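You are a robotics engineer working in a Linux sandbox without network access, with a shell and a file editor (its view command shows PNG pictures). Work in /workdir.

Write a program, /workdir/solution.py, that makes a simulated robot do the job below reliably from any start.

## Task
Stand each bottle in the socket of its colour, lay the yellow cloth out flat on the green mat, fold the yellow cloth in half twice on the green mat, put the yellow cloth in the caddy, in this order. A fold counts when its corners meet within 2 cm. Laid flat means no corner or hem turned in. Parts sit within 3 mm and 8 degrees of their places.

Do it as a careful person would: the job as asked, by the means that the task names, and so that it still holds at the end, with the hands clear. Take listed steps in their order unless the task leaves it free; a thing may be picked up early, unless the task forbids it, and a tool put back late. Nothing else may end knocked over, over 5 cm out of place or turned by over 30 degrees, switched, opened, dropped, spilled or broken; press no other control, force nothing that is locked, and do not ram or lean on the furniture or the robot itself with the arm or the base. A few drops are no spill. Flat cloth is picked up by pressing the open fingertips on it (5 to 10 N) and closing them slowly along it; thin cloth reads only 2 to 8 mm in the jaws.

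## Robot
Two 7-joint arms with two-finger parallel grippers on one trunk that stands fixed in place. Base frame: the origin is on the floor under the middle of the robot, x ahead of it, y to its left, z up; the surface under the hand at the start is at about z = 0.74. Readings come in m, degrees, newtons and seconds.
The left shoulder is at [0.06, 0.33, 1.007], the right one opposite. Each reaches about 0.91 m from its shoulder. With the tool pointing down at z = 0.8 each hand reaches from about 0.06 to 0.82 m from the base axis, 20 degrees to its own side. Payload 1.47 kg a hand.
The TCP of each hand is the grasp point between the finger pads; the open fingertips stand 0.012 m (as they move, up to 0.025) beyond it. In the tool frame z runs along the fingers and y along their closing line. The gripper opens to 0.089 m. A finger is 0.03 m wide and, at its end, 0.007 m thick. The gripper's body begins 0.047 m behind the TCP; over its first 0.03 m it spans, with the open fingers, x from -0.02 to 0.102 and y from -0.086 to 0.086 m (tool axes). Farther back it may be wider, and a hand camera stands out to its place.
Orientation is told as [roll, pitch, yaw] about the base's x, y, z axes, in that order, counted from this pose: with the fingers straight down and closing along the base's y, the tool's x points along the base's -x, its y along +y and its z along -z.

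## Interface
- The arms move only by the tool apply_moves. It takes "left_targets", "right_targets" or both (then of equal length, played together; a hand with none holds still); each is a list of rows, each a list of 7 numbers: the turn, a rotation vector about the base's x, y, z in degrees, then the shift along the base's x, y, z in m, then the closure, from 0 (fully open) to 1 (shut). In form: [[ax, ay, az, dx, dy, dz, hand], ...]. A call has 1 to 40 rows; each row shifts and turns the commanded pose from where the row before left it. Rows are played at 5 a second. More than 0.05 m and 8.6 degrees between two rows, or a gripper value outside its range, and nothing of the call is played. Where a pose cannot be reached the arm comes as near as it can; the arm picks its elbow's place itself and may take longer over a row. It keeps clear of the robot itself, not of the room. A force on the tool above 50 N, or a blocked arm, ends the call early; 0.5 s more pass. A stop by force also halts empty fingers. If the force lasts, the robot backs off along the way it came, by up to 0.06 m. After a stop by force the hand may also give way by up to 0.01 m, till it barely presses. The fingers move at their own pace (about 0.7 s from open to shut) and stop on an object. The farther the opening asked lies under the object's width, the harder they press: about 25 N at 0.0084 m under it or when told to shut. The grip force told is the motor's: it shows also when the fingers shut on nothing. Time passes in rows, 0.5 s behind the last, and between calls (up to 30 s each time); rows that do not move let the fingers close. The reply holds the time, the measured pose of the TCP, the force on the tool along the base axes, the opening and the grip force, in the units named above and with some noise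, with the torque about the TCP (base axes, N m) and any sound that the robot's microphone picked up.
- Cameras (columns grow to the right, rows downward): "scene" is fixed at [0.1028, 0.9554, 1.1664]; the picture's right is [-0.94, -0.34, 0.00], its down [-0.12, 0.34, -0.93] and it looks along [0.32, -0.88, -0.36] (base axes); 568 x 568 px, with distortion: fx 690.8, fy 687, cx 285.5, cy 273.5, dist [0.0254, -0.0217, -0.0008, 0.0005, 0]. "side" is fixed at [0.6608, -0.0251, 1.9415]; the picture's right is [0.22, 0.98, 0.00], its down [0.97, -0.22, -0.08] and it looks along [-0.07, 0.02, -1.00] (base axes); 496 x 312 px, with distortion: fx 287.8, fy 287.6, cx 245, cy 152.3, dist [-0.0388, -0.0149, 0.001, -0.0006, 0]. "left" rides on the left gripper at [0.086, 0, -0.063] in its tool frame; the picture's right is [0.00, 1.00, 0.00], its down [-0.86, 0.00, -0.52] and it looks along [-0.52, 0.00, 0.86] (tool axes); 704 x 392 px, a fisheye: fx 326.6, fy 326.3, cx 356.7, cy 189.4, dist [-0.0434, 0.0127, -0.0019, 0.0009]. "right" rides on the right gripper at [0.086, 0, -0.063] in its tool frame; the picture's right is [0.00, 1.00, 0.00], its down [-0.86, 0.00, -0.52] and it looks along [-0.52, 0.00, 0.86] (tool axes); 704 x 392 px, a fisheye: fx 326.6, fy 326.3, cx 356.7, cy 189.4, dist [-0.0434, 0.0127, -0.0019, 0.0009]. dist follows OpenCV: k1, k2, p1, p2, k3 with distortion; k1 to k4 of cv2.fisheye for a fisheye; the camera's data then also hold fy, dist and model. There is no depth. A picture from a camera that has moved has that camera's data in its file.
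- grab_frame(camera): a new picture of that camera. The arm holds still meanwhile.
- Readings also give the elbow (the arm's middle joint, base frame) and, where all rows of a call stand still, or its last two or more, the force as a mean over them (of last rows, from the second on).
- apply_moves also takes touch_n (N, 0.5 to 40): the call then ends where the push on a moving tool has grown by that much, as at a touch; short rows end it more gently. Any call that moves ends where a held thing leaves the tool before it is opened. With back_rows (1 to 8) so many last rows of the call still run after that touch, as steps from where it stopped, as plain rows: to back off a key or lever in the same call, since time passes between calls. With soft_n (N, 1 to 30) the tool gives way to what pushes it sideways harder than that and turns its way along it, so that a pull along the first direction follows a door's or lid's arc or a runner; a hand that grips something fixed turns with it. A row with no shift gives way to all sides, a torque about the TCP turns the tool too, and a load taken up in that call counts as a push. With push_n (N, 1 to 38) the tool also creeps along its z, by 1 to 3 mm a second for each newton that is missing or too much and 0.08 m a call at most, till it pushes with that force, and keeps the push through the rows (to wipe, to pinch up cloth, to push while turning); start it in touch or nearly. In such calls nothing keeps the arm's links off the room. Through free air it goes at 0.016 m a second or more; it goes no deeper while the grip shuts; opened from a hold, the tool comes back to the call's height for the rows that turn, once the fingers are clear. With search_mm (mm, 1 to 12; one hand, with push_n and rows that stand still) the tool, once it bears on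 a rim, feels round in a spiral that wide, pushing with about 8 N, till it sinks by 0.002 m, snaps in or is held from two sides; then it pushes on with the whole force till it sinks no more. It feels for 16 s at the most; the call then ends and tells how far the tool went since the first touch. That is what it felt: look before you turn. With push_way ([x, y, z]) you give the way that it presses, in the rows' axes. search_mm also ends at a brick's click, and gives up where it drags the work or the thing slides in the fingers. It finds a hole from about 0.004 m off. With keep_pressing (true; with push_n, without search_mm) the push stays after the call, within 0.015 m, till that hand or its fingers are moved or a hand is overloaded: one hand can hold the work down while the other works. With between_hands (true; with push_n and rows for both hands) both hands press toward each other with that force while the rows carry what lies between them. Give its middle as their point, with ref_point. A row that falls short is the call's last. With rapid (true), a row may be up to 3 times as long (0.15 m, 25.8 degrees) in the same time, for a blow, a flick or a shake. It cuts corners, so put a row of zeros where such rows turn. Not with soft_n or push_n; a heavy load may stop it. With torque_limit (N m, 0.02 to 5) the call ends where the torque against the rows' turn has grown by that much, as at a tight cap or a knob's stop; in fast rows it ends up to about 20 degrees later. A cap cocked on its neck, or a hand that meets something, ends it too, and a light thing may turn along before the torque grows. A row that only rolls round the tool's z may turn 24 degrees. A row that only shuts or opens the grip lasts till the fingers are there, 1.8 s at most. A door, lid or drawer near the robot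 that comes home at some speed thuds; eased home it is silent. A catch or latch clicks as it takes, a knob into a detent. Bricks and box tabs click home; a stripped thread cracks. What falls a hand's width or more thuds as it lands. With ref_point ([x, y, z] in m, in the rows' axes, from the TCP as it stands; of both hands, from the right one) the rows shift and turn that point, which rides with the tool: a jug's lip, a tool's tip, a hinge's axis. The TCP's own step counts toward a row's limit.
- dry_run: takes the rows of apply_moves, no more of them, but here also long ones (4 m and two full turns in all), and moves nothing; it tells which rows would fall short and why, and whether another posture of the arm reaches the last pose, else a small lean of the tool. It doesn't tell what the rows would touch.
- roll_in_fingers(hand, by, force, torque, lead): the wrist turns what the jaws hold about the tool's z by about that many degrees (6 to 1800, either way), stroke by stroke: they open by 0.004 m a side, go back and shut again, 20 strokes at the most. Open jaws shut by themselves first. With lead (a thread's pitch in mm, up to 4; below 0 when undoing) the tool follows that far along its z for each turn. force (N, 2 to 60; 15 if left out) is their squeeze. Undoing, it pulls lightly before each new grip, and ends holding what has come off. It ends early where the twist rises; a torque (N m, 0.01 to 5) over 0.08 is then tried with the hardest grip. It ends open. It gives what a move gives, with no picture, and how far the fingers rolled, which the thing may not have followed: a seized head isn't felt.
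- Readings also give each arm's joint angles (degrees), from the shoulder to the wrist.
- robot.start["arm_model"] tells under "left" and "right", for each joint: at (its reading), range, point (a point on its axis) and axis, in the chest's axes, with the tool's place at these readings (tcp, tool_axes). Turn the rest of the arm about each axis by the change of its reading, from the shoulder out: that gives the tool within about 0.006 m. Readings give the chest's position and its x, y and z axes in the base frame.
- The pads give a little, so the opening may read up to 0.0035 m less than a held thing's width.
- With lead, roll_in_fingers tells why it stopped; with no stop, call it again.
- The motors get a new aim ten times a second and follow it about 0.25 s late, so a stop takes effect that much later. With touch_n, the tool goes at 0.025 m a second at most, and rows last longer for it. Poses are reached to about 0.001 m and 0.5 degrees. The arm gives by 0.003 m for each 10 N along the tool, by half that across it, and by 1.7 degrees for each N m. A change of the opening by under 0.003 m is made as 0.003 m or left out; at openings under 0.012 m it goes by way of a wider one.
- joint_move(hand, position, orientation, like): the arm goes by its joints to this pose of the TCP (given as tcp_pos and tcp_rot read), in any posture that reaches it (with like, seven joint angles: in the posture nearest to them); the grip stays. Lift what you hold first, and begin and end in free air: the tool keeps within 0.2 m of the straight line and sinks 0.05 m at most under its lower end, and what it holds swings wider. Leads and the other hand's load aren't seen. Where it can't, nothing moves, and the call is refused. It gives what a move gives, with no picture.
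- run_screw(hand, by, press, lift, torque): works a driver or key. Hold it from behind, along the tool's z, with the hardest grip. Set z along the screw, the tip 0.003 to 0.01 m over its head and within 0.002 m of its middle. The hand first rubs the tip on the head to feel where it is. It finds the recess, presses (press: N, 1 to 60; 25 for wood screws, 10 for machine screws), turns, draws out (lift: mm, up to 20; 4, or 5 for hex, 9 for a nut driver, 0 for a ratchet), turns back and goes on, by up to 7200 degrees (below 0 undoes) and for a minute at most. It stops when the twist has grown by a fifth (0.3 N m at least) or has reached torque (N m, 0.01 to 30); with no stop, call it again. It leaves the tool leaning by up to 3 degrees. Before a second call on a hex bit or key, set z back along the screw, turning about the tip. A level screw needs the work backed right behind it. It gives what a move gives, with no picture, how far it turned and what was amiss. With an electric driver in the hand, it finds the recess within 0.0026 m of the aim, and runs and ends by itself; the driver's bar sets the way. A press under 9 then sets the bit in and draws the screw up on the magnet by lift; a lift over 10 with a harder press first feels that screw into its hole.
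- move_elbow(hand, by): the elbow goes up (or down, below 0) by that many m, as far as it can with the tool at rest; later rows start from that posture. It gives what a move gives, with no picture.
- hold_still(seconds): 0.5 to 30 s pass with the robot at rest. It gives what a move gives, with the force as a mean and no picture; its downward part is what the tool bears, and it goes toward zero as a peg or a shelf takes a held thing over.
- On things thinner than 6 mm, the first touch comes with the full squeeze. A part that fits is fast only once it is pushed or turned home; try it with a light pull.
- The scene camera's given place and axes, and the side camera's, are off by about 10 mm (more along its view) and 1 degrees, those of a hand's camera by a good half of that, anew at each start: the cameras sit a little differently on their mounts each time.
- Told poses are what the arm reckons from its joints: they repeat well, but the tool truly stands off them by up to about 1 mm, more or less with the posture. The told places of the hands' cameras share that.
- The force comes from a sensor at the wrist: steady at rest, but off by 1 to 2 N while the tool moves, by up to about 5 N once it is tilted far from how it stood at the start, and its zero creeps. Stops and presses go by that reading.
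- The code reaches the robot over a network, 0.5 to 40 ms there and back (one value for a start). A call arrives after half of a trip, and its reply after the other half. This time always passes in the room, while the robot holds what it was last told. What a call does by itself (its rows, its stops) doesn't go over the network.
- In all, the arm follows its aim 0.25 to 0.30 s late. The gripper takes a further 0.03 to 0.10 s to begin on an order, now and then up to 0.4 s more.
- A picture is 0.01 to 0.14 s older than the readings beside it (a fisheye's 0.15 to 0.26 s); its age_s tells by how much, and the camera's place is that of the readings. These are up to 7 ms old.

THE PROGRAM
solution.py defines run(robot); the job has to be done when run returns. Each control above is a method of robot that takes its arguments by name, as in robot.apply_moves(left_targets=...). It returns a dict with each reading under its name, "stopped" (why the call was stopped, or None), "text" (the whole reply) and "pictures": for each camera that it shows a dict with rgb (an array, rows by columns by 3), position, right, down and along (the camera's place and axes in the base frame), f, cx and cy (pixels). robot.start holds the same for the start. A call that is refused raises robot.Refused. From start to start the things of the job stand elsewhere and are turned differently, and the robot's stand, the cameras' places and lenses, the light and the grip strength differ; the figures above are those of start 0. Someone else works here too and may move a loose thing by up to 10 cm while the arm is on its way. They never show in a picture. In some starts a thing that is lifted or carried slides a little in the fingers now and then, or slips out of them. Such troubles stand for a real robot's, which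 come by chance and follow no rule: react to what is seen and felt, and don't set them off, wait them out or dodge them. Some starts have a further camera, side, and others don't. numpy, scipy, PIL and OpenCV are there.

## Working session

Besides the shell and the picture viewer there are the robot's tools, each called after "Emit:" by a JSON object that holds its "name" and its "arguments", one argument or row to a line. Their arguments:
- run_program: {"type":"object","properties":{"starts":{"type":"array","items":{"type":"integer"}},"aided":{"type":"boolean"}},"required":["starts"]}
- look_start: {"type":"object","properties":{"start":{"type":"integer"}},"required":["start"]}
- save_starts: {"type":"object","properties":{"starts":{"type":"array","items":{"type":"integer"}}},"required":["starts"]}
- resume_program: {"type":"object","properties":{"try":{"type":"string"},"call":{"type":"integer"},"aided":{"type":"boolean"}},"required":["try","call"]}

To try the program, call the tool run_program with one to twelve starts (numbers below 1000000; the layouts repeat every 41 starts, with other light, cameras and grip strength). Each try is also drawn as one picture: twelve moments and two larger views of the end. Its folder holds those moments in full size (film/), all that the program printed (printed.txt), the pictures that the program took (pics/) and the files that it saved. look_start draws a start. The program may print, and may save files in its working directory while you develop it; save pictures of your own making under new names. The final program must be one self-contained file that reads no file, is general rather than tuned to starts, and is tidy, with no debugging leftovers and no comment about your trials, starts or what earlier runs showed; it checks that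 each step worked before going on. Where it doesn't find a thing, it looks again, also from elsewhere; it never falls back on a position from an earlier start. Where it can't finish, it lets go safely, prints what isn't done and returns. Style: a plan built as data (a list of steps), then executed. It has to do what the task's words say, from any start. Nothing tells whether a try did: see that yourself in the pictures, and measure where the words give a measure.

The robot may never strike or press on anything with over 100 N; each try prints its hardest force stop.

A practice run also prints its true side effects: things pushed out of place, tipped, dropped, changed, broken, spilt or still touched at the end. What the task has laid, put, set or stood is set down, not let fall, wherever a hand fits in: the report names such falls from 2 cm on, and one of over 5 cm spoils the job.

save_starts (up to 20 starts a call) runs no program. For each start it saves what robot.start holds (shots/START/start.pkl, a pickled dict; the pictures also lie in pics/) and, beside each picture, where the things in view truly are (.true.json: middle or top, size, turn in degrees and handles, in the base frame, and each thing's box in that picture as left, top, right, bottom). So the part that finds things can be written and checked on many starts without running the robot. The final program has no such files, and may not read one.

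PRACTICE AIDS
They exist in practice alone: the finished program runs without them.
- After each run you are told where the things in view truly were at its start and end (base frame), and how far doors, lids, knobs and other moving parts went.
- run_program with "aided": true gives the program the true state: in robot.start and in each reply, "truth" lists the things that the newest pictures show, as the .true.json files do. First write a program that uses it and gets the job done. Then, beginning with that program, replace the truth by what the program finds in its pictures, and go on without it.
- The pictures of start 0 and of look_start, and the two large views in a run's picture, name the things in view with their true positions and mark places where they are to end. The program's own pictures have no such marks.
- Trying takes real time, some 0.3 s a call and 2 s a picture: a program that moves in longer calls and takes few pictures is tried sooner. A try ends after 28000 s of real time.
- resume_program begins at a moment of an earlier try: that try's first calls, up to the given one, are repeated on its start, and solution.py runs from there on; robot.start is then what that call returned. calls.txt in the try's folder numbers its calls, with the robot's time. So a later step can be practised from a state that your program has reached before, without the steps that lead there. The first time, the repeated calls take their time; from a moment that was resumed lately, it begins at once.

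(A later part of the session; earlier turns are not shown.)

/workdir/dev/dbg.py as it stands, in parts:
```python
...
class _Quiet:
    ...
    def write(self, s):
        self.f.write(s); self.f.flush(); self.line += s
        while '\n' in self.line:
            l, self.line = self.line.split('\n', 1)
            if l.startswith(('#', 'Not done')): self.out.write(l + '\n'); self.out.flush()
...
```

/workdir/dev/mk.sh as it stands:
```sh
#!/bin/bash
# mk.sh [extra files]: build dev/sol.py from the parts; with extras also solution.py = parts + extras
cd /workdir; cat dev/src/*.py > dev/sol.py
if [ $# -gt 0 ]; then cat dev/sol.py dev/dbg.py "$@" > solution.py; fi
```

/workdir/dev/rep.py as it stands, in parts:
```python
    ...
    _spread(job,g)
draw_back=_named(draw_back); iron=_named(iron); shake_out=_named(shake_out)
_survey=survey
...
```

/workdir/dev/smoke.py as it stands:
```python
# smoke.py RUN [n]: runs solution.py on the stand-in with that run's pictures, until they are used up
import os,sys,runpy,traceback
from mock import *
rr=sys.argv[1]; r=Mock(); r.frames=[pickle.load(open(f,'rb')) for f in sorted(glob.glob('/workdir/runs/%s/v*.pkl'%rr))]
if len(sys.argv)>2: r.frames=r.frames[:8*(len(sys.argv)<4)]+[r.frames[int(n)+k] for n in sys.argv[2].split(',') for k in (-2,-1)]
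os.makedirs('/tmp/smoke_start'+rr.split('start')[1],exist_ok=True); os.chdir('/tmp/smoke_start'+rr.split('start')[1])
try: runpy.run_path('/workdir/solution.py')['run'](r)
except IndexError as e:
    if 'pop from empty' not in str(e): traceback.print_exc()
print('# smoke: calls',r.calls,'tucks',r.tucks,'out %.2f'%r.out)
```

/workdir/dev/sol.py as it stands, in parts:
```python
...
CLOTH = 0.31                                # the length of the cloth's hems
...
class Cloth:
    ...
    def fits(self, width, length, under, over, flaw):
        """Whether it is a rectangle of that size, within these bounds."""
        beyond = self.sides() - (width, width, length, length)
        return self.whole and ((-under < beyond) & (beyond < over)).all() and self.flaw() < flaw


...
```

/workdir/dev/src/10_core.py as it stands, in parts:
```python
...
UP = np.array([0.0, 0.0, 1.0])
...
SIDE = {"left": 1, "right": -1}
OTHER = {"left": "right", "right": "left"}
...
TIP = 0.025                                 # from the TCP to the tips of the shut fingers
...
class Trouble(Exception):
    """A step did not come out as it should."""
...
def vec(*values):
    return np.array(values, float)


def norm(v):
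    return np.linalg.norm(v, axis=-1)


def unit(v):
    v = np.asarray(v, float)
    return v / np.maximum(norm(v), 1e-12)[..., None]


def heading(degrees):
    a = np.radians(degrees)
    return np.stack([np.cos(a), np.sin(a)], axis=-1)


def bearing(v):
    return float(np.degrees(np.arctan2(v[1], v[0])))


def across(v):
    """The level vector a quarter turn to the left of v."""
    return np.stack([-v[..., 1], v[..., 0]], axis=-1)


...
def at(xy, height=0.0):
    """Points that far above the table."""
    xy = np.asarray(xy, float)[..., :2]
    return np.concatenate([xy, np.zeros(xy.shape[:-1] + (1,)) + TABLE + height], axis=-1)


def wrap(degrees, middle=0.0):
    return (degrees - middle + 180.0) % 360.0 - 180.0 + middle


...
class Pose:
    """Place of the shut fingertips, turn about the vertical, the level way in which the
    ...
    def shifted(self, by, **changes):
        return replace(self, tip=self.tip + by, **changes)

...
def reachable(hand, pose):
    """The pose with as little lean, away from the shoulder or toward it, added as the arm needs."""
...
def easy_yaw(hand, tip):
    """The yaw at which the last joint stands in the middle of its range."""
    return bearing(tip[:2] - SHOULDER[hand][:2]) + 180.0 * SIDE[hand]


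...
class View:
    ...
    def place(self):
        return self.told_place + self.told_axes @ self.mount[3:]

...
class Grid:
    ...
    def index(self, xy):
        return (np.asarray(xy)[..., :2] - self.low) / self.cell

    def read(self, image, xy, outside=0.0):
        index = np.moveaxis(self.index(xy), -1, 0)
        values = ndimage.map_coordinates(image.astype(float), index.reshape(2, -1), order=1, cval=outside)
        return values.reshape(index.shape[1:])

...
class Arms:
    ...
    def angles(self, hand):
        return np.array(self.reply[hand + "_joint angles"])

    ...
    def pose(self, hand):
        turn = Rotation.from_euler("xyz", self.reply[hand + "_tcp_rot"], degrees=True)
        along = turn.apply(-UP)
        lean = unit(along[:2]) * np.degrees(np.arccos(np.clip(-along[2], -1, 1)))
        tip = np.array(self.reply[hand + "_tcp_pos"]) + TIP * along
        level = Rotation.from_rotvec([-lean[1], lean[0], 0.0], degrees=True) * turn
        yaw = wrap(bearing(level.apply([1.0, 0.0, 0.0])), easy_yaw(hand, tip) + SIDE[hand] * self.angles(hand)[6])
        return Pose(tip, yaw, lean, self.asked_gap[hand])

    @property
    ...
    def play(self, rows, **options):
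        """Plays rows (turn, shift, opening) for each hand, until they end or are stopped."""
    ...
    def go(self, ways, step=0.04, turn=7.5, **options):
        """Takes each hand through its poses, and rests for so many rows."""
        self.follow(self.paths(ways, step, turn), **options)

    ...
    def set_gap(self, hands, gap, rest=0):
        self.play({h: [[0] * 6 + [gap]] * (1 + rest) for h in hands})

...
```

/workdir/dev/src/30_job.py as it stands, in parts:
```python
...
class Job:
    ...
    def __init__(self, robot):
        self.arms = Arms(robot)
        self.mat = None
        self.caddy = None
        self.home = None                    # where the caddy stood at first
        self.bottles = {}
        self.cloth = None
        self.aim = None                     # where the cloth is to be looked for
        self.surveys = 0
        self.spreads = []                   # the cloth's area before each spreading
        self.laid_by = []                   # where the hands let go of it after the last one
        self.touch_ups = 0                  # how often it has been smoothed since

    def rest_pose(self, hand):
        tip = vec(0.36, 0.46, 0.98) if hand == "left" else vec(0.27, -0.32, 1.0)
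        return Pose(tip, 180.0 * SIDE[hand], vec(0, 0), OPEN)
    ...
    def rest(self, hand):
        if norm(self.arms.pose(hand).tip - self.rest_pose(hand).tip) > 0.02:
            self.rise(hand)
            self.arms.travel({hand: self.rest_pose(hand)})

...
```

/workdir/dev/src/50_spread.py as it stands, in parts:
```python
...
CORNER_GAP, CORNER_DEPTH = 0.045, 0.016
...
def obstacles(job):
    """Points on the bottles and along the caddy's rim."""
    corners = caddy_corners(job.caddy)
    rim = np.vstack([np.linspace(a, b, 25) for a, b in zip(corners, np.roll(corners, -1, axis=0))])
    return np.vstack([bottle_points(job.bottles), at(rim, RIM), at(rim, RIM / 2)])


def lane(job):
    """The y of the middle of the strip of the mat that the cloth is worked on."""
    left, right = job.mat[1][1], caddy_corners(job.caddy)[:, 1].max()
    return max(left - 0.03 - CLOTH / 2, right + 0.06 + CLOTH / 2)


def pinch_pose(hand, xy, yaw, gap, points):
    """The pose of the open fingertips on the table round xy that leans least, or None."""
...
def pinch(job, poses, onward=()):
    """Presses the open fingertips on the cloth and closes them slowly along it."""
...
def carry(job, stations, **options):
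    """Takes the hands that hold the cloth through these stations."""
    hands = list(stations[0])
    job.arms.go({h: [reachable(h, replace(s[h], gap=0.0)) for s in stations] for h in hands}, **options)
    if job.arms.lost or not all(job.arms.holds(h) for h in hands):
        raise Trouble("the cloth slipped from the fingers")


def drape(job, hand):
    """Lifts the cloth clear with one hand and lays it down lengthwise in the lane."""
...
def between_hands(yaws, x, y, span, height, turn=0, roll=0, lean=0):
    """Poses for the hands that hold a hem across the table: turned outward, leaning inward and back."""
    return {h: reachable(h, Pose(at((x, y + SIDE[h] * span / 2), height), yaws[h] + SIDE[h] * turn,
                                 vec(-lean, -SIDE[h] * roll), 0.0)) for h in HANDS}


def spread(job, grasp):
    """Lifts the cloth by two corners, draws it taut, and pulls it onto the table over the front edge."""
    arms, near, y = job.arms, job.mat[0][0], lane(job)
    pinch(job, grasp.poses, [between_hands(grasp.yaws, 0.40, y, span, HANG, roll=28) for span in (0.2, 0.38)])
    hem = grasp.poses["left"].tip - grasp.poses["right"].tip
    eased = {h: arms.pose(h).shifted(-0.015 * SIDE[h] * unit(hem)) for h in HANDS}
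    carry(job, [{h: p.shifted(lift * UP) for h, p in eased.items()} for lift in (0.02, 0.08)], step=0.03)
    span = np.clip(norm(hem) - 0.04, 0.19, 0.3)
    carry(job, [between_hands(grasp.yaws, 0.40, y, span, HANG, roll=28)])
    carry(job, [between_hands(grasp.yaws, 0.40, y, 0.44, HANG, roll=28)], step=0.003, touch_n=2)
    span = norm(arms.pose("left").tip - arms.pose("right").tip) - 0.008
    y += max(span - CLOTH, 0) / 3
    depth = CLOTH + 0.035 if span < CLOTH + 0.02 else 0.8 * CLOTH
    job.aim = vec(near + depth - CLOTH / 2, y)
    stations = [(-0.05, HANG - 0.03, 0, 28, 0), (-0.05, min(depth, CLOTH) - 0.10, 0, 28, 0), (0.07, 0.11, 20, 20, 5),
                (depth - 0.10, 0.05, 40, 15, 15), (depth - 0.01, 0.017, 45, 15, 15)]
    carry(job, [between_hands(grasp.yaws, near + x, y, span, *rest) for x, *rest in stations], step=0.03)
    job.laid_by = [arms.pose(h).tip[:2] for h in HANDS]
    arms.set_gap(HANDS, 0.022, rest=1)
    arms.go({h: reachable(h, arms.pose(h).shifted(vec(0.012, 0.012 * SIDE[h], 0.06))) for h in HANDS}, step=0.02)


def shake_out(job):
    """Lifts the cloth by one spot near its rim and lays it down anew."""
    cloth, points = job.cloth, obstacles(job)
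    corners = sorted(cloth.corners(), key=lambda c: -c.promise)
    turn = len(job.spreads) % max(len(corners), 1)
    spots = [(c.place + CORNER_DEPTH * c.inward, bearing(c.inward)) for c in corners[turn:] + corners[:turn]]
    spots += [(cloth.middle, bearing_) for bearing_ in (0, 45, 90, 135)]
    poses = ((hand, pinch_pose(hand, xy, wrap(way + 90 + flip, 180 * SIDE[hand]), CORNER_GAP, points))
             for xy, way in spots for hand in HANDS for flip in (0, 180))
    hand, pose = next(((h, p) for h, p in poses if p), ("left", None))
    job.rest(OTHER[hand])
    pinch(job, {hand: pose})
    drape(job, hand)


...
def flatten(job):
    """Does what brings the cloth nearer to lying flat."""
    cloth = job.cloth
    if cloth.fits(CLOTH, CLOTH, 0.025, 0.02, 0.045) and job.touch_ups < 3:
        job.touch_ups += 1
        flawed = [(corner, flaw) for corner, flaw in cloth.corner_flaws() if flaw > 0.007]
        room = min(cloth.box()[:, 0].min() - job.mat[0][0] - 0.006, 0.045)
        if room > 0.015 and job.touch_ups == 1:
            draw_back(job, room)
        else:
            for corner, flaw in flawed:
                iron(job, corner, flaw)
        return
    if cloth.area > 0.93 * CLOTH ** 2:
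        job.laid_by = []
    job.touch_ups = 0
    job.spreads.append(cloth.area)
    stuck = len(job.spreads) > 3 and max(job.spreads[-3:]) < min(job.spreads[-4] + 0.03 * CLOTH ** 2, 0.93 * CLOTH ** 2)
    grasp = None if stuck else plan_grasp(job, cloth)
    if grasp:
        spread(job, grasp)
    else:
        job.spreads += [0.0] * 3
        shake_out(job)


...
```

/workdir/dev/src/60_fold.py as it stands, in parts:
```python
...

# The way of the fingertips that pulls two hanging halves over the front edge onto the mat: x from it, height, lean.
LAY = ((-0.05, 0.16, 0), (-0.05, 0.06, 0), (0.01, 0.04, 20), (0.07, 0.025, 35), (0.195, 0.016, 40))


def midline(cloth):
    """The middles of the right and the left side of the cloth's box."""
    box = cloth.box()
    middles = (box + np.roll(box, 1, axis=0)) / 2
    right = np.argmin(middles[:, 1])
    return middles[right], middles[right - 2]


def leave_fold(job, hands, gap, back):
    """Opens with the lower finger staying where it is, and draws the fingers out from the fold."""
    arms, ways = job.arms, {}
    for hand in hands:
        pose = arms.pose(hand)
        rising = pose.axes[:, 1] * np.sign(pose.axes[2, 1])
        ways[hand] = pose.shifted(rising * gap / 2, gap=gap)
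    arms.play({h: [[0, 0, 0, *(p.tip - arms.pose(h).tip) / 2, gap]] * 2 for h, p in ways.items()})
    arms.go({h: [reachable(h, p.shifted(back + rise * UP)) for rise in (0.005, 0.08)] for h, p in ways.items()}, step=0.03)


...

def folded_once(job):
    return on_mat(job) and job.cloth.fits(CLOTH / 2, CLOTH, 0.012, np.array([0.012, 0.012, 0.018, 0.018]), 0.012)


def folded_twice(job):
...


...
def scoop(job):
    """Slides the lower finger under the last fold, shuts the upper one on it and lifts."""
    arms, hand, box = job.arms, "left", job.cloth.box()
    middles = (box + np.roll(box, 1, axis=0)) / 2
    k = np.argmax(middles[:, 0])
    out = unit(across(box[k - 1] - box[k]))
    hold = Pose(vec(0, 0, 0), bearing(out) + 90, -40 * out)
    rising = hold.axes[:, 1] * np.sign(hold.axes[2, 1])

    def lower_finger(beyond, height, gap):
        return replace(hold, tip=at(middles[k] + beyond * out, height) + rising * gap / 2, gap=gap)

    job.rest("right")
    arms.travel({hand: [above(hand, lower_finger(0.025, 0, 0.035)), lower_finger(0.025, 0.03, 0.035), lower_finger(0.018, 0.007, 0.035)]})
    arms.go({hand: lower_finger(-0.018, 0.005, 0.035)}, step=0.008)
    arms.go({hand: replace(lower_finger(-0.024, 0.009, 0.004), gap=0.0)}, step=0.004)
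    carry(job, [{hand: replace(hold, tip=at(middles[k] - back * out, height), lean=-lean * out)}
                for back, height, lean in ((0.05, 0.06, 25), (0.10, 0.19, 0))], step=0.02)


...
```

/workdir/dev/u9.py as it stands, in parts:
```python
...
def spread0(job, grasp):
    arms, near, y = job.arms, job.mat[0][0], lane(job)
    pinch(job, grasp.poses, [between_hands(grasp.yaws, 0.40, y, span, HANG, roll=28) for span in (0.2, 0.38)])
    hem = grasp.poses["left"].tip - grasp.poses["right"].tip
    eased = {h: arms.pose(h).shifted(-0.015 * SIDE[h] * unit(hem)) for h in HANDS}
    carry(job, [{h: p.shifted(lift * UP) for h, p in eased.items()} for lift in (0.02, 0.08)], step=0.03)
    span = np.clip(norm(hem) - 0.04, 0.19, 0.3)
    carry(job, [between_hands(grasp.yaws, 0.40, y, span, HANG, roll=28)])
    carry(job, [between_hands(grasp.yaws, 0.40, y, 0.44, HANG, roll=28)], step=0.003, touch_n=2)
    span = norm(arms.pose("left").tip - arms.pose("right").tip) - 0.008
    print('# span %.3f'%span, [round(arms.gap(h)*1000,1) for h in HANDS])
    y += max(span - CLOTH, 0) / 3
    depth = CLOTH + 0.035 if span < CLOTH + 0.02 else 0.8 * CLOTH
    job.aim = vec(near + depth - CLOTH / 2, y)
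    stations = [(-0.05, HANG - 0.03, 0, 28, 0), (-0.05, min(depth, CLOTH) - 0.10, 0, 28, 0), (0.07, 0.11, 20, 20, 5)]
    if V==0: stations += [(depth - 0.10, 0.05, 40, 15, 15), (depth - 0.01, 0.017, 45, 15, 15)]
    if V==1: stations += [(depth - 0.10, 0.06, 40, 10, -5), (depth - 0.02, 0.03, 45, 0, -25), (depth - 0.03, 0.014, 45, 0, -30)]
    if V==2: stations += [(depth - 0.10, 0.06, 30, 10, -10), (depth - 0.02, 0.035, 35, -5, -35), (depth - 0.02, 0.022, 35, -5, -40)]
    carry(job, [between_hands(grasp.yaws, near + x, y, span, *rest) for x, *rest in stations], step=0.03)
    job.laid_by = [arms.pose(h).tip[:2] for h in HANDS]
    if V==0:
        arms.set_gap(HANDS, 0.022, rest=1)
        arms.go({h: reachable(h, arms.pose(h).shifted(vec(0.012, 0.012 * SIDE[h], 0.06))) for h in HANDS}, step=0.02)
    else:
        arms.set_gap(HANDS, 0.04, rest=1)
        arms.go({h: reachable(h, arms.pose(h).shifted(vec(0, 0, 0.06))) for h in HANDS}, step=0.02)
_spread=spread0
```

```bash
cd /workdir/dev; cat src/20_caddy.py; cat mock.py b7.py off.py scn.py
```

```text
# ---------------------------------------------------------------- seeing the caddy and the bottles

FLOOR = 0.004                               # the caddy's floor, above the table
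RIM = 0.031                                 # the top of the sockets and of the tray's wall
TRAY = vec(0.105, 0.116)                    # half the tray's inside; the caddy's axes start at its middle
CADDY_BOX = (vec(-0.109, -0.192), vec(0.181, 0.120))


@dataclass(frozen=True)
class Bottle:
    name: str
    hue: float
    radius: float
    height: float                           # of its cap's top
    nozzle: float
    socket: tuple                           # in the caddy's axes

    @property
    def shoulder(self):
        return self.height - 0.0225

    @property
    def top(self):
        return self.height + self.nozzle

    @property
    def profile(self):
        """Circles (height, radius) that make up its shape."""
        return np.array([*((z, self.radius) for z in np.linspace(0.001, self.shoulder, 16)),
                         (self.shoulder + 0.0055, 0.87 * self.radius),
                         *((self.height - z, 0.011) for z in (0.0115, 0.008, 0.004, 0.0))])


BOTTLES = (
    Bottle("red", 4, 0.021, 0.097, 0.017, (-0.0497, -0.154)),
    Bottle("purple", 276, 0.018, 0.101, 0.0, (0.0503, -0.154)),
    Bottle("white", None, 0.0155, 0.093, 0.017, (0.1453, -0.1534)),
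    Bottle("blue", 219, 0.0225, 0.118, 0.0, (0.145, 0.0846)),
    Bottle("orange", 24, 0.020, 0.108, 0.0, (0.1452, -0.0694)),
    Bottle("green", 132, 0.0155, 0.093, 0.017, (0.1452, 0.0086)),
)
SOCKET_PLAY, SOCKET_WALL = 0.0017, 0.0033


def in_caddy(caddy, local):
    """Base-frame places of points given in the axes of the caddy (x, y, yaw)."""
    return caddy[:2] + turned(local, caddy[2])


def caddy_corners(caddy):
    (x0, y0), (x1, y1) = CADDY_BOX
    return in_caddy(caddy, np.array([(x0, y0), (x1, y0), (x1, y1), (x0, y1)]))


def circles(base, axis, profile, count=40):
    """Points on circles round an axis, and their outward directions."""
    first = unit(np.cross(axis, vec(0.3, 1, 0.01)))
    around = heading(np.arange(count) * 360.0 / count) @ np.array([first, np.cross(axis, first)])
    points = base + profile[:, :1, None] * axis + profile[:, 1:, None] * around
    return points.reshape(-1, 3), np.tile(around, (len(profile), 1))


def depth_in_discs(view, points, base, axis, profile):
    """How far inside each circle the line of sight to each point passes."""
    rays = points - view.place
    reach = ((base - view.place) @ axis + profile[:, 0]) / (rays @ axis)[:, None]
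    crossings = view.place + reach[..., None] * rays[:, None]
    return profile[:, 1] - norm(crossings - base - profile[:, :1] * axis)


def outline(view, base, profile, axis=UP):
    """Points on the outline of a turned shape as the view sees it, and their outward directions."""
    points, outward = circles(base, axis, profile)
    free = depth_in_discs(view, points, base, axis, profile).max(axis=1) < 0.0001
    return points[free], outward[free]


def socket_outline(view, base, bottle):
    """The outline of a socket and of the floor seen through it."""
    inner = bottle.radius + SOCKET_PLAY
    points, outward = outline(view, base, np.array([(z, inner + SOCKET_WALL) for z in np.linspace(0, RIM - FLOOR, 6)]))
    bore = np.array([(0, inner), (RIM - FLOOR, inner)])
    edge, away = circles(base, UP, bore)
    open_ = depth_in_discs(view, edge, base, UP, bore).min(axis=1) > -0.0001
    return np.vstack([points, edge[open_]]), np.vstack([outward, -away[open_]])


def measure_edges(view, hue, points, outward, reach):
    """Finds where the colour ends near each point. Gives which were found, their pixels and normals."""
    pixels = view.project(points)
    tangent = np.cross(outward, UP)
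    normals = unit(across(view.project(points + 0.001 * tangent) - pixels))
    normals *= np.sign(((view.project(points + 0.001 * outward) - pixels) * normals).sum(axis=1))[:, None]
    steps = np.arange(-reach - 2, reach + 2.1, 0.5)
    line = pixels[:, None] + steps[:, None] * normals[:, None]
    rgb = sample(view.rgb, line)
    if hue is None:
        strength = rgb.min(axis=2)
    else:
        tint = cv2.cvtColor(np.float32([[[hue, 1, 1]]]), cv2.COLOR_HSV2RGB)[0, 0]
        strength = rgb @ unit(tint - tint.mean())
    drop = strength[:, :-4] - strength[:, 4:]
    own = sample(view.colour(hue), line)
    best = np.argmax(drop * np.exp(-0.5 * (steps[2:-2] / reach) ** 2), axis=1).clip(2, drop.shape[1] - 3)
    rows = np.arange(len(best))
    before, middle, after = (drop[rows, best + k] for k in (-1, 0, 1))
    bend = np.maximum(2 * middle - before - after, 1e-6)
    offset = steps[best + 2] + 0.5 * np.clip(0.5 * (after - before) / bend, -1, 1)
    found = (middle > 10) & (own[rows, best - 1] > 0.4) & (own[rows, best + 6] < 0.5) & view.inside(pixels)
    return found, pixels + offset[:, None] * normals, normals


def spot_caddy(views):
    """The rough pose of the caddy, by its six rings, or None."""
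    grid = Grid((0.15, -0.5), (1.0, 0.6), 0.003)
    pixels = [v.project(at(grid.xy, RIM)) for v in views]
    maps = []
    for bottle in BOTTLES:
        r = bottle.radius + SOCKET_PLAY
        scores = []
        for view, px in zip(views, pixels):
            own = sample(view.colour(bottle.hue), px)
            scores.append(grid.ring_mean(own, r - 0.002, r + 0.004) - 0.5 * grid.ring_mean(own, 0, 0.5 * r)
                          - grid.ring_mean(own, r + 0.012, r + 0.020))
        maps.append(ndimage.gaussian_filter(ndimage.maximum_filter(np.max(scores, axis=0).clip(0), 5), 1.5))
    best = (0.0, None)
    for yaw in range(0, 360, 3):
        total = sum(np.roll(m, np.round(-turned(b.socket, yaw) / grid.cell).astype(int), (0, 1))
                    for m, b in zip(maps, BOTTLES))
        xy, score = grid.peak(total)
        if score > best[0]:
            best = (score, vec(*xy, yaw))
    return best[1]


def fit_caddy(views, caddy, mounts=(), reaches=(9, 4, 2.5)):
    """Refines the caddy's pose, and these camera mounts with it. Gives the pose and the count of edges that agree."""
    def unpack(x):
        for k, mount in enumerate(mounts):
            mount[:] = x[4 + 6 * k:10 + 6 * k]
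        return x[:3]

    def misfit(x):
        pose = unpack(x)
        parts = [((view.project(at(in_caddy(pose, local[:, :2]), local[:, 2:])) - pixels) * normals).sum(axis=1) + x[3]
                 for view, local, pixels, normals in edges]
        return np.concatenate([*parts, (x - start)[:4] / vec(0.02, 0.02, 5, 1), x[4:] / spread])

    spread = np.tile([0.009] * 3 + [0.005] * 3, len(mounts))
    x = start = np.concatenate([caddy, [0.0], *mounts])
    for reach in reaches:
        edges = []
        for view in views:
            rows = []
            for bottle in BOTTLES:
                points, outward = socket_outline(view, at(in_caddy(x[:3], bottle.socket), FLOOR), bottle)
                found, pixels, normals = measure_edges(view, bottle.hue, points, outward, reach)
                local = np.column_stack([turned(points[:, :2] - x[:2], -x[2]), points[:, 2] - TABLE])
                rows.append(np.hstack([local, pixels, normals])[found])
            edges.append((view, *np.split(np.vstack(rows), [3, 5], axis=1)))
        fit = least_squares(misfit, x, loss="cauchy", f_scale=reach / 4, x_scale="jac")
        x = fit.x
        unpack(x)
    return x[:3], int((abs(fit.fun[:-len(x)]) < 1).sum())


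def fit_place(views, hue, shape, xy, reaches=(9, 4, 2.5)):
    """Refines the place of a thing whose outline shape(view, xy) gives. Also gives the share that agrees."""
    def misfit(x):
        parts = [((view.project(points + vec(*x[:2], 0)) - pixels) * normals).sum(axis=1) + x[2]
                 for view, points, pixels, normals in edges]
        return np.concatenate([*parts, x / vec(0.01, 0.01, 0.1)])

    for reach in reaches:
        edges, expected = [], 0
        for view in views:
            points, outward = shape(view, xy)
            found, pixels, normals = measure_edges(view, hue, points, outward, reach)
            edges.append((view, points[found], pixels[found], normals[found]))
            expected += view.inside(pixels).sum()
        fit = least_squares(misfit, np.zeros(3), loss="cauchy", f_scale=reach / 4, x_scale="jac")
        xy = xy + fit.x[:2]
    return xy, (abs(fit.fun[:-3]) < 1.5).sum() / max(expected, 12)


def fit_bottle(views, bottle, xy):
    """The place of a standing bottle, by the part of it above the label."""
    def shape(view, xy):
        points, outward = outline(view, at(xy, FLOOR), bottle.profile)
        upper = points[:, 2] > TABLE + FLOOR + bottle.shoulder - (0.035 if bottle.hue is None else 0.008)
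        return points[upper], outward[upper]

    return fit_place(views, bottle.hue, shape, xy)


def find_bottles(views, near, within):
    """The places of the standing bottles that these views show within that distance of a point."""
    grid = Grid(np.asarray(near) - within, np.asarray(near) + within, 0.003)
    taken = [np.zeros(v.hue.shape, np.uint8) for v in views]
    places = {}
    for bottle in sorted(BOTTLES, key=lambda b: b.hue is None):
        score, r = 0, bottle.radius
        for view, mask in zip(views, taken):
            own = view.colour(bottle.hue) * (mask == 0 if bottle.hue is None else 1)
            shoulder = sample(own, view.project(at(grid.xy, FLOOR + bottle.shoulder + 0.004)))
            cap = sample(own, view.project(at(grid.xy, FLOOR + bottle.height)))
            score = score + (grid.ring_mean(shoulder, 0, 0.85 * r) * grid.ring_mean(cap, 0, 0.009)
                             - grid.ring_mean(shoulder, r + 0.004, r + 0.011)).clip(0)
        tries = []
        for _ in range(3):
            xy, value = grid.peak(score)
            if value > 0.15:
                tries.append(fit_bottle(views, bottle, xy))
            score = score * (norm(grid.xy - xy) > 0.015)
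        xy, share = max(tries, key=lambda t: t[1], default=(None, 0))
        if share > 0.35:
            places[bottle] = xy
            for view, mask in zip(views, taken):
                shape = view.project(circles(at(xy, FLOOR), UP, bottle.profile + (0, 0.002))[0])
                cv2.fillConvexPoly(mask, cv2.convexHull(np.int32(shape)), 1)
    return {b: places[b] for b in BOTTLES if b in places}
# a kinematic stand-in for the robot, to try the ways of the hands without the simulator
import sys,pickle,glob; sys.path.insert(0,'/workdir/dev')
from off import *
class Mock:
    class Refused(Exception): pass
    def __init__(self,state=None):
        self.start=pickle.load(open(sorted(glob.glob('/workdir/shots/*/start.pkl'))[0],'rb'))
        if state: self.start={**self.start,**state}
        self.s={k:v for k,v in self.start.items()}; self.ch={h:Chain(h,self.start['arm_model'][h],self.start['chest position']) for h in HANDS}
        self.q={h:np.array(self.start[h+'_joint angles']) for h in HANDS}; self.out=0; self.calls=0; self.tucks=0; self.rows=0
        for h in HANDS: self.put(h)
    def put(self,h):
        tcp,ax,_,el=self.ch[h].solve(self.q[h]); self.s[h+'_tcp_pos']=tcp.tolist(); self.s[h+'_tcp_rot']=Rotation.from_matrix(ax@FINGERS_DOWN).as_euler('xyz',degrees=True).tolist(); self.s[h+'_joint angles']=self.q[h].tolist()
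        if h=='right': self.out=max(self.out,-el[:,1].min())
    def apply_moves(self,**k):
        self.calls+=1
        for h in HANDS:
            for r in k.get(h+'_targets',[]):
                assert norm(np.array(r[3:6]))<=0.05 and norm(np.array(r[:3]))<=8.6,r
                tcp,ax=self.ch[h].solve(self.q[h])[:2]; tcp=tcp+r[3:6]; ax=Rotation.from_rotvec(r[:3],degrees=True).as_matrix()@ax
                for _ in range(2): self.q[h]=self.ch[h].track(self.q[h],tcp,ax)
                self.put(h); self.s[h+'_finger_gap']=max((1-r[6])*OPEN,0.002); self.rows+=1
        self.s['stopped']=None; self.s['text']=''; return dict(self.s)
    def joint_move(self,hand,position,orientation,like):
        self.tucks+=1; self.q[hand]=np.array(like); self.put(hand); return dict(self.s)
    def grab_frame(self,camera):
        d=self.frames.pop(0)
        return dict(pictures={camera:d['picture']},truth=d['truth'])
from off import *
import os; H=float(os.environ.get("H",0.21)); ims=[]
for a in sys.argv[2:]:
  rr,_,which=a.partition(':')
  for r in sorted(glob.glob('/workdir/runs/%s'%rr)):
    vs,M=loadrun(r.split('/')[-1])
    for l in open(r+'/log.txt'):
        if l.startswith('# look'):
            n=int(l.split()[2].rstrip("+")); vv=vs[n-2:n]
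            if which and str(n) not in which.split(',') and l.split()[3] not in which.split(','): continue
            c=Cloth(vv,mat_of(vs)); im=cloth_pic(vv,c,truth=tt(vv[0].truth,'yellow cloth'),box=c.area>0.09 or 'fold' in l,half=H,cell=H/150)
            cv2.putText(im,r.split('start')[1]+':%d '%n+l.split()[3],(30,16),0,0.5,(0,255,255)); ims.append(im)
mont(ims,'m1.png',int(sys.argv[1]))
import sys,json,glob,pickle,time; sys.path.insert(0,'/workdir/dev')
from sol import *
from mont import mont
NAMES={'bike wash bottle':'blue','wet lube bottle':'green','chain cleaner bottle':'orange','dry lube bottle':'white','frame polish bottle':'purple','tyre sealant bottle':'red'}
def loadv(png,mount=None):
    p=json.load(open(png[:-4]+'.json')); p['rgb']=cv2.imread(png)[...,::-1].copy(); return View(p,np.zeros(6) if mount is None else mount)
def draw(view,pts,im=None,col=(0,255,255),s=2):
    if im is None: im=cv2.resize(view.rgb[...,::-1],None,fx=s,fy=s,interpolation=cv2.INTER_CUBIC)
    for p in view.project(pts): cv2.circle(im,tuple(int(round(v)) for v in (p+0.5)*s-0.5),1,col,-1)
    return im
np.set_printoptions(suppress=True,precision=4,linewidth=200)
def loadrun(r,fresh=False):
    M={h:np.zeros(6) for h in HANDS}; vs=[]
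    for f in sorted(glob.glob('/workdir/runs/%s/v*.pkl'%r)):
        d=pickle.load(open(f,'rb')); v=View(d['picture'],M[d['hand']] if fresh else d['mount']); v.truth=d['truth']; v.hand=d['hand']; v.state=d['state']; v.t=d['t']; v.name=f[-7:-4]; vs.append(v)
    return vs,M
def tt(truth,name):
    if isinstance(truth,dict): truth=truth.get('things',truth)
    return next((t for t in truth or [] if t['name']==name),None)
def mat_of(views):
    m=np.array(next(tt(v.truth,'green mat') for v in views if tt(v.truth,'green mat'))['top'][:2]); return m-(0.267,0.372),m+(0.25,0.373)
def cloth_pic(views,c=None,truth=None,half=0.2,cell=0.0016,mid=None,box=False,marks=()):
    c=c or Cloth(views,mat_of(views))
    mid=c.middle if mid is None else np.array(mid)
    g=Grid(mid-half,mid+half,cell)
    im=np.zeros(g.shape+(3,),np.uint8)
    for v in views[::-1]:
        px=v.project(at(g.xy,0.002)); ok=v.clear(px) if v is not views[-1] else v.inside(px)
        im[ok]=sample(v.rgb,px).astype(np.uint8)[ok][...,::-1]
    P=lambda p:tuple(int(round(x)) for x in g.index(p)[::-1])
    cv2.polylines(im,[np.array([P(p) for p in c.outline])],True,(255,255,255))
    if box: cv2.polylines(im,[np.array([P(p) for p in c.box()])],True,(255,0,255))
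    else:
        for k in c.corners():
            cv2.line(im,P(k.place),P(k.place+0.025*k.inward),(0,0,0),1); cv2.putText(im,'%.1f'%k.promise,P(k.place-0.02*k.inward+vec(0.005,-0.015)),0,0.4,(255,255,255))
    if truth:
        for n,p in enumerate(truth['own_corners']):
            cv2.circle(im,P(np.array(p)),2,(255,0,0) if p[2]<0.745 else (0,0,255),-1); cv2.putText(im,str(n),P(np.array(p)),0,0.35,(255,0,0))
    for p in marks: cv2.drawMarker(im,P(p),(0,0,255),1,8)
    return im
import glob,cv2,sys
from mont import mont
fs=[f for r in sys.argv[1:] for f in sorted(glob.glob('/workdir/runs/%s/pics/*scene.png'%r)) if '/000' not in f]
mont([cv2.resize(cv2.imread(f)[230:530,130:470],None,fx=1.2,fy=1.2,interpolation=cv2.INTER_CUBIC) for f in fs],'m1.png',min(4,len(fs)))
```

```bash
cd /workdir; ls runs | tail -12; cat runs/054*/log.txt | cut -c1-200 | tail -30; ls runs/054*/ runs/054*/pics
```

```text
045_start85
045_start9
045_start91
046_start83
047_start83
048_start83
049_start44
050_start83
051_start83
052_start83
053_start83
054_start44
   . n3 t146.7 r2 l[0.3647, 0.4827, 1.0604] y180 l[22.0, 0.0] F[-0.1, 0.2, -0.2] g15.5 b[0.16 1.25] p[0.16 1.25] r[0.3651, 0.1422, 1.0598] y-180 l[22.0, 0.0] F[-0.4, -0.7, 0.5] g15.2 b[-0.21  1.29] p[
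# look 2 start A0.53 |0.53 z 8 9 9 1 t146
   . n12 t149.9 r2 r[0.27, -0.3193, 0.9996] y-180 l[0.0, 0.0] F[0.3, -0.2, -0.1] g88.8 b[-0.36  1.22] p[-0.36  1.22] 
   . n7 t152.7 r2 l[0.4377, 0.3124, 0.8849] y180 l[0.0, 0.0] F[0.1, 0.0, -0.2] g61.4 b[0.19 1.29] p[0.19 1.29] 
   . n4 t154.1 r2 l[0.438, 0.3123, 0.7547] y180 l[-0.0, -0.0] F[0.1, 0.0, -0.3] g61.4 b[0.25 1.3 ] p[0.25 1.3 ] 
   . n3 t155.3 r1 l[0.4385, 0.3115, 0.7429] y180 l[-0.0, -0.0] F[-0.1, 0.1, 0.2] g61.4 b[0.26 1.3 ] p[0.26 1.3 ] 
   . n3 t156.5 r3 l[0.4396, 0.3113, 0.7373] y180 l[-0.0, 0.0] F[-3.1, 0.3, 10.5] g62.9 b[0.26 1.3 ] p[0.26 1.3 ] 
   . n13 t159.8 r11 l[0.4406, 0.3116, 0.742] y180 l[0.0, 0.0] F[-0.6, 0.6, 6.8] g12.6 b[0.26 1.3 ] p[0.26 1.3 ] 
#  pinch g12.6 -118,-151,7 -116,145,7 -116,151,7 -120,-142,0
   . n11 t163.5 r13 l[0.4363, 0.3106, 0.956] y180 l[38.0, -0.0] F[-0.1, 0.2, -0.7] g11.1 b[0.18 1.21] p[0.17 1.21] 
   . n22 t168.5 r19 l[0.1851, 0.3477, 0.8001] y90 l[-5.0, -39.0] F[0.0, 0.2, -0.2] g11.5 b[0.35 1.28] p[0.35 1.28] 
#  edge g11.5 -37,29,-141 11,25,-192 15,3,-201 -45,-50,-157
   . n18 t172.8 r13 l[0.4946, 0.3485, 0.7598] y102 l[-30.0, -40.0] F[-0.4, 0.4, -0.1] g11.8 b[0.47 1.19] p[0.46 1.2 ] 
#  laid g11.8 -185,29,-12 -193,30,-19 -196,23,-19 -182,-28,-4
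# Pose(tip=array([0.4946, 0.3485, 0.7598]), yaw=np.float64(102.05544181926287), lean=array([-29.678 , -39.9731]), gap=0.0)
   . n2 t173.8 r2 l[0.4833, 0.3474, 0.7693] y102 l[-30.0, -40.0] F[-0.1, 0.6, -0.4] g30.0 b[0.47 1.2 ] p[0.47 1.2 ] 
   . n5 t175.4 r3 l[0.5028, 0.377, 0.8487] y102 l[-30.0, -40.0] F[-0.3, 0.2, 0.3] g30.0 b[0.45 1.22] p[0.46 1.22] 
   . n3 t176.6 r1 l[0.5031, 0.3771, 0.9397] y102 l[-30.0, -40.0] F[-0.2, 0.4, -0.1] g30.0 b[0.44 1.25] p[0.44 1.25] 
   . tuck left [120.0, -46.0, -122.0, 81.0, -0.0, 104.0, -78.0] [115.0, -54.0, -112.0, 81.0, -8.0, 105.0, -72.0] [[0.21, 0.53, 1.16], [0.22, 0.47, 1.24]] t177.7 r1 
   . n16 t181.5 r4 l[0.3684, 0.4813, 1.0603] y180 l[22.0, 0.0] F[0.1, -0.1, -0.2] g12.9 b[0.31 1.26] p[0.3  1.26] r[0.3681, 0.1412, 1.0599] y-180 l[22.0, -0.0] F[-0.5, -0.5, 0.4] g13.7 b[-0.21  1.29] 
# look 4 fold_second A0.29 box 154 165 172 180 f19 |0.29 z 8 1 1 16 d 60 xy 58 t181
runs/054_start44/:
calls.txt
film
film.png
log.txt
pics
printed.txt
solution.py
v001.pkl
v002.pkl
v003.pkl
v004.pkl

runs/054_start44/pics:
088_right.json
088_right.png
090_left.json
090_left.png
091_right.json
091_right.png
099_scene.json
099_scene.png
103_scene.json
103_scene.png
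105_scene.json
105_scene.png
111_left.json
111_left.png
112_right.json
112_right.png
```

View /workdir/dev/m1.png

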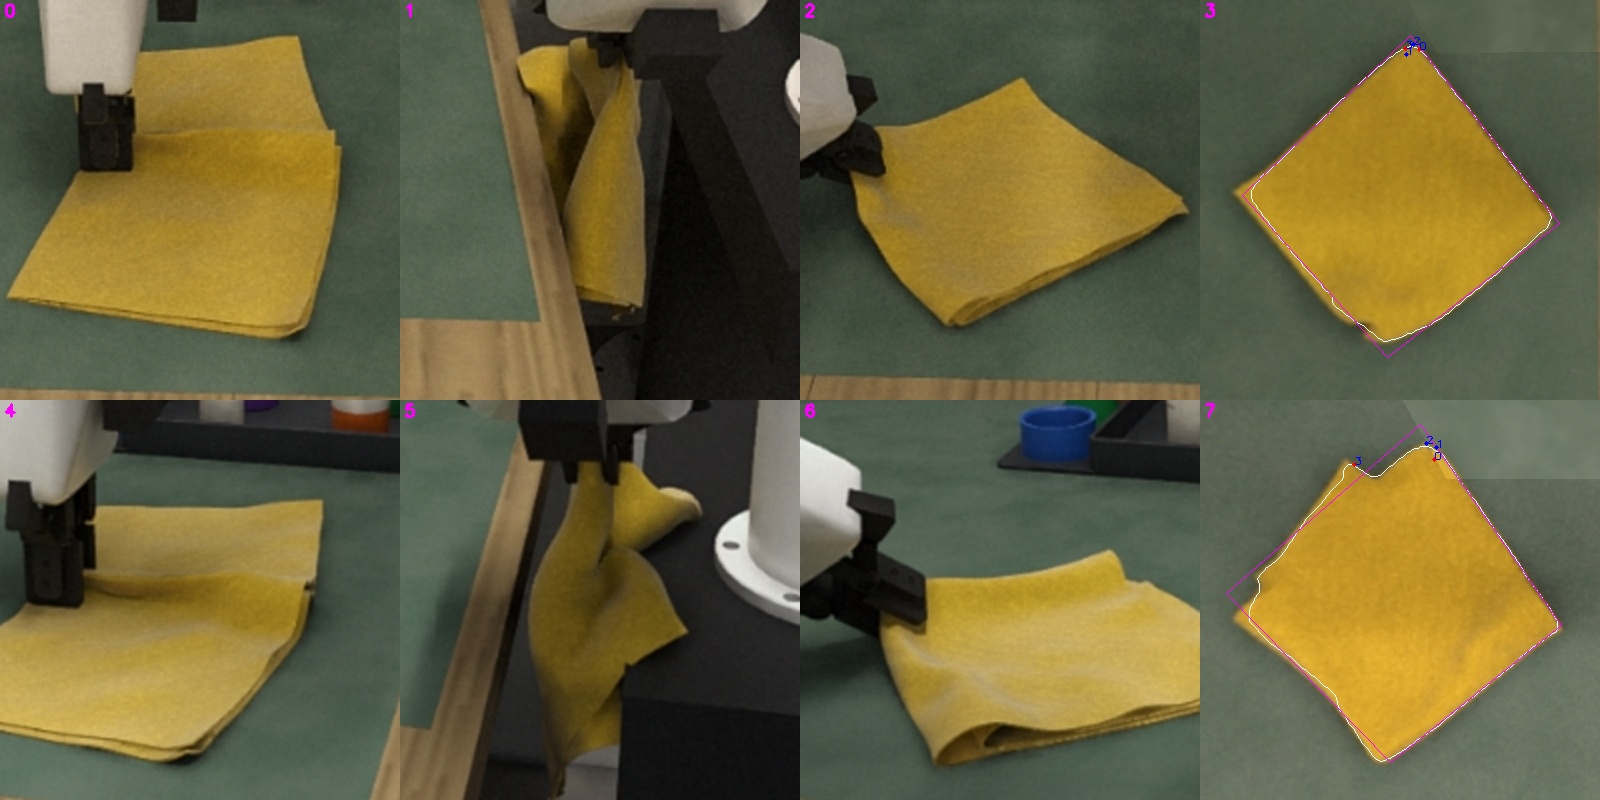

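```bash
cd /workdir/dev; python3 - <<'E'
import re
def sub(f,a,b):
    s=open(f).read(); assert s.count(a)==1,(f,a,s.count(a)); open(f,'w').write(s.replace(a,b))
sub('src/10_core.py','''    @property
    def axes(self):
        tilt =''','''    @classmethod
    def of(cls, tip, turn, near_yaw, gap=None):
        """The pose of a hand turned so from fingers down; its yaw is counted near the one given."""
        along = turn.apply(-UP)
        lean = unit(along[:2]) * np.degrees(np.arccos(np.clip(-along[2], -1, 1)))
        level = Rotation.from_rotvec([-lean[1], lean[0], 0.0], degrees=True) * turn
        return cls(tip, wrap(bearing(level.apply([1.0, 0.0, 0.0])), near_yaw), lean, gap)

    @property
    def axes(self):
        tilt =''')
sub('src/10_core.py','''        along = turn.apply(-UP)
        lean = unit(along[:2]) * np.degrees(np.arccos(np.clip(-along[2], -1, 1)))
        tip = np.array(self.reply[hand + "_tcp_pos"]) + TIP * along
        level = Rotation.from_rotvec([-lean[1], lean[0], 0.0], degrees=True) * turn
        yaw = wrap(bearing(level.apply([1.0, 0.0, 0.0])), easy_yaw(hand, tip) + SIDE[hand] * self.angles(hand)[6])
        return Pose(tip, yaw, lean, self.asked_gap[hand])
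''','''        tip = np.array(self.reply[hand + "_tcp_pos"]) + TIP * turn.apply(-UP)
        return Pose.of(tip, turn, easy_yaw(hand, tip) + SIDE[hand] * self.angles(hand)[6], self.asked_gap[hand])
''')
sub('src/50_spread.py','''(0.07, 0.11, 20, 20, 5),
                (depth - 0.10, 0.05, 40, 15, 15), (depth - 0.01, 0.017, 45, 15, 15)]''','''(0.07, 0.11, 20, 20, 5),
                (depth - 0.10, 0.06, 40, 10, -5), (depth - 0.02, 0.03, 45, 0, -25), (depth - 0.03, 0.014, 45, 0, -30)]''')
sub('src/50_spread.py','''    arms.set_gap(HANDS, 0.022, rest=1)
    arms.go({h: reachable(h, arms.pose(h).shifted(vec(0.012, 0.012 * SIDE[h], 0.06))) for h in HANDS}, step=0.02)
''','''    arms.set_gap(HANDS, 0.04, rest=1)
    arms.go({h: reachable(h, arms.pose(h).shifted(0.06 * UP)) for h in HANDS}, step=0.02)
''')
sub('src/50_spread.py','''def shake_out(job):
    """Lifts the cloth by one spot near its rim and lays it down anew."""
    cloth, points = job.cloth, obstacles(job)
    corners = sorted(cloth.corners(), key=lambda c: -c.promise)
    turn = len(job.spreads) % max(len(corners), 1)
    spots = [(c.place + CORNER_DEPTH * c.inward, bearing(c.inward)) for c in corners[turn:] + corners[:turn]]
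    spots += [(cloth.middle, bearing_) for bearing_ in (0, 45, 90, 135)]
    poses = ((hand, pinch_pose(hand, xy, wrap(way + 90 + flip, 180 * SIDE[hand]), CORNER_GAP, points))
             for xy, way in spots for hand in HANDS for flip in (0, 180))
    hand, pose = next(((h, p) for h, p in poses if p), ("left", None))
    job.rest(OTHER[hand])
    pinch(job, {hand: pose})
    drape(job, hand)
''','''def shake_out(job, corners, depth, gap):
    """Lifts the cloth by the first of these corners that a hand gets at, else by its middle, and lays it down anew."""
    points = obstacles(job)
    spots = [(c.place + depth * c.inward, bearing(c.inward)) for c in corners]
    spots += [(job.cloth.middle, way) for way in (0, 45, 90, 135)]
    poses = ((hand, pinch_pose(hand, xy, wrap(way + 90 + flip, 180 * SIDE[hand]), gap, points))
             for xy, way in spots for hand in HANDS for flip in (0, 180))
    hand, pose = next(((h, p) for h, p in poses if p), ("left", None))
    job.rest(OTHER[hand])
    pinch(job, {hand: pose})
    drape(job, hand)


def unfold(job):
    """Takes the top layer alone, by a narrow pinch at the loose corner, so that the folds fall open."""
    job.folded, job.spreads = False, []
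    shake_out(job, sorted(job.cloth.corners(), key=lambda c: c.place[0]), 0.028, 0.03)
''')
sub('src/50_spread.py','''    cloth = job.cloth
    if cloth.fits(CLOTH, CLOTH, 0.025''','''    cloth = job.cloth
    if job.folded and cloth.area < 0.7 * CLOTH ** 2:
        return unfold(job)
    if cloth.fits(CLOTH, CLOTH, 0.025''')
sub('src/50_spread.py','''        job.spreads += [0.0] * 3
        shake_out(job)
''','''        corners = sorted(cloth.corners(), key=lambda c: -c.promise)
        job.spreads += [0.0] * 3
        shake_out(job, corners[len(job.spreads) % max(len(corners), 1):], CORNER_DEPTH, CORNER_GAP)
''')
sub('src/30_job.py','''has been smoothed since
''','''has been smoothed since
        self.folded = False                 # whether it has been laid down folded
        self.pinches = 0                    # how often the strip has been pinched for the second fold
''')
s=open('src/60_fold.py').read()
a=s.index('def leave_fold'); b=s.index('def folded_once')
s=s[:a]+'''def leave_fold(job, hands, gap):
    """Opens with the lower finger staying where it is, and draws the fingers out from the fold."""
    arms, ways = job.arms, {}
    job.folded = True
    for hand in hands:
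        pose = arms.pose(hand)
        rising = pose.axes[:, 1] * np.sign(pose.axes[2, 1])
        ways[hand] = pose.shifted(rising * gap / 2, gap=gap)
    arms.play({h: [[0, 0, 0, *(p.tip - arms.pose(h).tip) / 2, gap]] * 2 for h, p in ways.items()})
    arms.go({h: [reachable(h, p.shifted(vec(*-0.035 * unit(p.lean), rise))) for rise in (0.005, 0.08)]
             for h, p in ways.items()}, step=0.03)


def fold_first(job):
    """Lifts the cloth by both ends of its midline and pulls the two halves onto the mat together."""
    arms, near, points = job.arms, job.mat[0][0], obstacles(job)
    right, left = midline(job.cloth)
    way = unit(left - right)
    pinch(job, {"left": pinch_pose("left", left - 0.025 * way, bearing(way), 0.05, points),
                "right": pinch_pose("right", right + 0.025 * way, bearing(way) - 180, 0.05, points)})
    span = norm(arms.pose("left").tip[:2] - arms.pose("right").tip[:2]) - 0.002
    yaws = {h: 90.0 * SIDE[h] for h in HANDS}
    carry(job, [between_hands(yaws, *(left + right) / 2, span, 0.16)], step=0.025)
    job.aim = vec(near + 0.12, lane(job))
    carry(job, [between_hands(yaws, near + x, lane(job), span, height, lean=lean) for x, height, lean in FIRST_LAY], step=0.025)
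    leave_fold(job, HANDS, 0.024)


def fold_second(job):
    """Lifts the strip by the middle of its fold, so that it hangs by its diagonal, and pulls it onto the mat."""
    arms, (right, left) = job.arms, midline(job.cloth)
    forward, gap = -across(unit(left - right)), SECOND_GAPS[job.pinches % len(SECOND_GAPS)]
    job.pinches += 1
    job.rest("right")
    pose = pinch_pose("left", (left + right) / 2 + (CLOTH / 4 - 0.021) * forward, bearing(forward) + 180, gap, obstacles(job))
    pinch(job, {"left": pose})
    if arms.gap("left") > 0.0095:
        arms.play({"left": [[0] * 6 + [g] for g in np.arange(0.016, gap + 0.005, 0.004)]}, push_n=7.5, push_way=[0, 0, -1])
        raise Trouble("the cloth bunched in the fingers")
    carry(job, [{"left": pose.shifted(SECOND_LAY[0][1] * UP, lean=DIAGONAL * forward)}], step=0.02)
    near, y = job.mat[0][0], job.mat[1][1] - 0.15
    job.aim = vec(near + 0.15, y)
    carry(job, [{"left": Pose.of(at((near + x, y), height), Rotation.from_euler("zxy", (90, -DIAGONAL, lean), degrees=True), 90)}
                for x, height, lean in SECOND_LAY], step=0.02)
    leave_fold(job, ["left"], 0.03)


'''+s[b:]
s=s.replace('''# The way of the fingertips that pulls two hanging halves over the front edge onto the mat: x from it, height, lean.
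LAY = ((-0.05, 0.16, 0), (-0.05, 0.06, 0), (0.01, 0.04, 20), (0.07, 0.025, 35), (0.195, 0.016, 40))
''','''# The ways of the fingertips that pull two hanging halves over the front edge onto the mat: x from it, height, lean.
FIRST_LAY = ((-0.05, 0.16, 0), (-0.05, 0.06, 0), (0.01, 0.04, 20), (0.07, 0.025, 35), (0.195, 0.016, 40))
SECOND_LAY = ((-0.055, 0.22, 0), (-0.05, 0.13, 0), (0.01, 0.055, 20), (0.07, 0.028, 35), (0.25, 0.02, 35))
SECOND_GAPS = (0.058, 0.052, 0.064)         # the openings that the strip is pinched with, try by try
DIAGONAL = 38                               # the angle between the second fold and the way that it is pulled
''')
s=s.replace("    k = np.argmax(middles[:, 0])\n","    k = np.argmax(middles @ heading(DIAGONAL))\n")
s=s.replace("        return replace(hold, tip=at(middles[k] + beyond * out, height) + rising * gap / 2, gap=gap)","        return reachable(hand, replace(hold, tip=at(middles[k] + beyond * out, height) + rising * gap / 2, gap=gap))")
open('src/60_fold.py','w').write(s)
E
cat > lim.py <<'E'
PLAN=tuple(replace(s,tries=n) for s,n in zip(PLAN,(9,2,8,2,3,2,1)))
E
sed -i 's/draw_back=_named(draw_back);/unfold=_named(unfold); draw_back=_named(draw_back);/' rep.py
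cd /workdir; dev/mk.sh dev/rep.py dev/lim.py; cd dev; grep -h '^# look' ../runs/045_start83/log.txt; cat > s1.py <<'E'
def bottles_stand(job): return len(job.bottles)==6
def has_room(job): return True
def caddy_is_back(job): return folded_twice(job)
E
cd /workdir; dev/mk.sh dev/rep.py dev/lim.py dev/s1.py; cd dev; python3 smoke.py 045_start83 10,12,14,16,18,20 2>&1 | tail -20
```

```text
# look 10 start A0.29 |0.30 z 1 1 1 1 t53
# look 12 spread(2,3) A1.02 box 311 313 313 313 f8 |0.99 z 3 1 1 1 d 306 308 427 445 t104
# look 14 fold_first A0.53 box 158 159 314 320 f6 |0.50 z 8 8 9 1 d 5 8 t145
# look 16 fold_second A0.29 box 148 157 176 188 f19 |0.28 z 4 1 1 4 d 40 xy 40 t183
# look 18 spread(0?,1?) A0.33 |0.33 z 1 7 6 2 t228
# look 20 spread(0,2?) A0.29 |0.30 z 1 1 5 1 t273
# look 22 spread(2?,0) A0.55 |0.53 z 21 2 1 1 t321
# look 10 start A0.29 |0.30 z 1 1 1 1 t0
# look 12 spread(2,3) A1.02 box 311 313 313 313 f8 |0.99 z 3 1 1 1 d 306 308 427 445 t0
# look 14 fold_first A0.53 box 158 159 314 320 f6 |0.50 z 8 8 9 1 d 5 8 t0
# look 16 fold_second A0.29 box 148 157 176 188 f19 |0.28 z 4 1 1 4 d 40 xy 40 t0
# look 18 shake_out A0.33 |0.33 z 1 7 6 2 t0
# look 20 spread(0,2?) A0.29 |0.30 z 1 1 5 1 t0
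# smoke: calls 102 tucks 24 out 0.44
```

```bash
cd /workdir; dev/mk.sh dev/rep.py dev/lim.py; cd dev; python3 smoke.py 044_start1 2>&1 | tail -5
```

```text
# TROUBLE stand_bottle the red bottle is not where it was t0
# TROUBLE stand_bottle the fingers missed the red bottle t0
# smoke: calls 36 tucks 14 out 0.44
```

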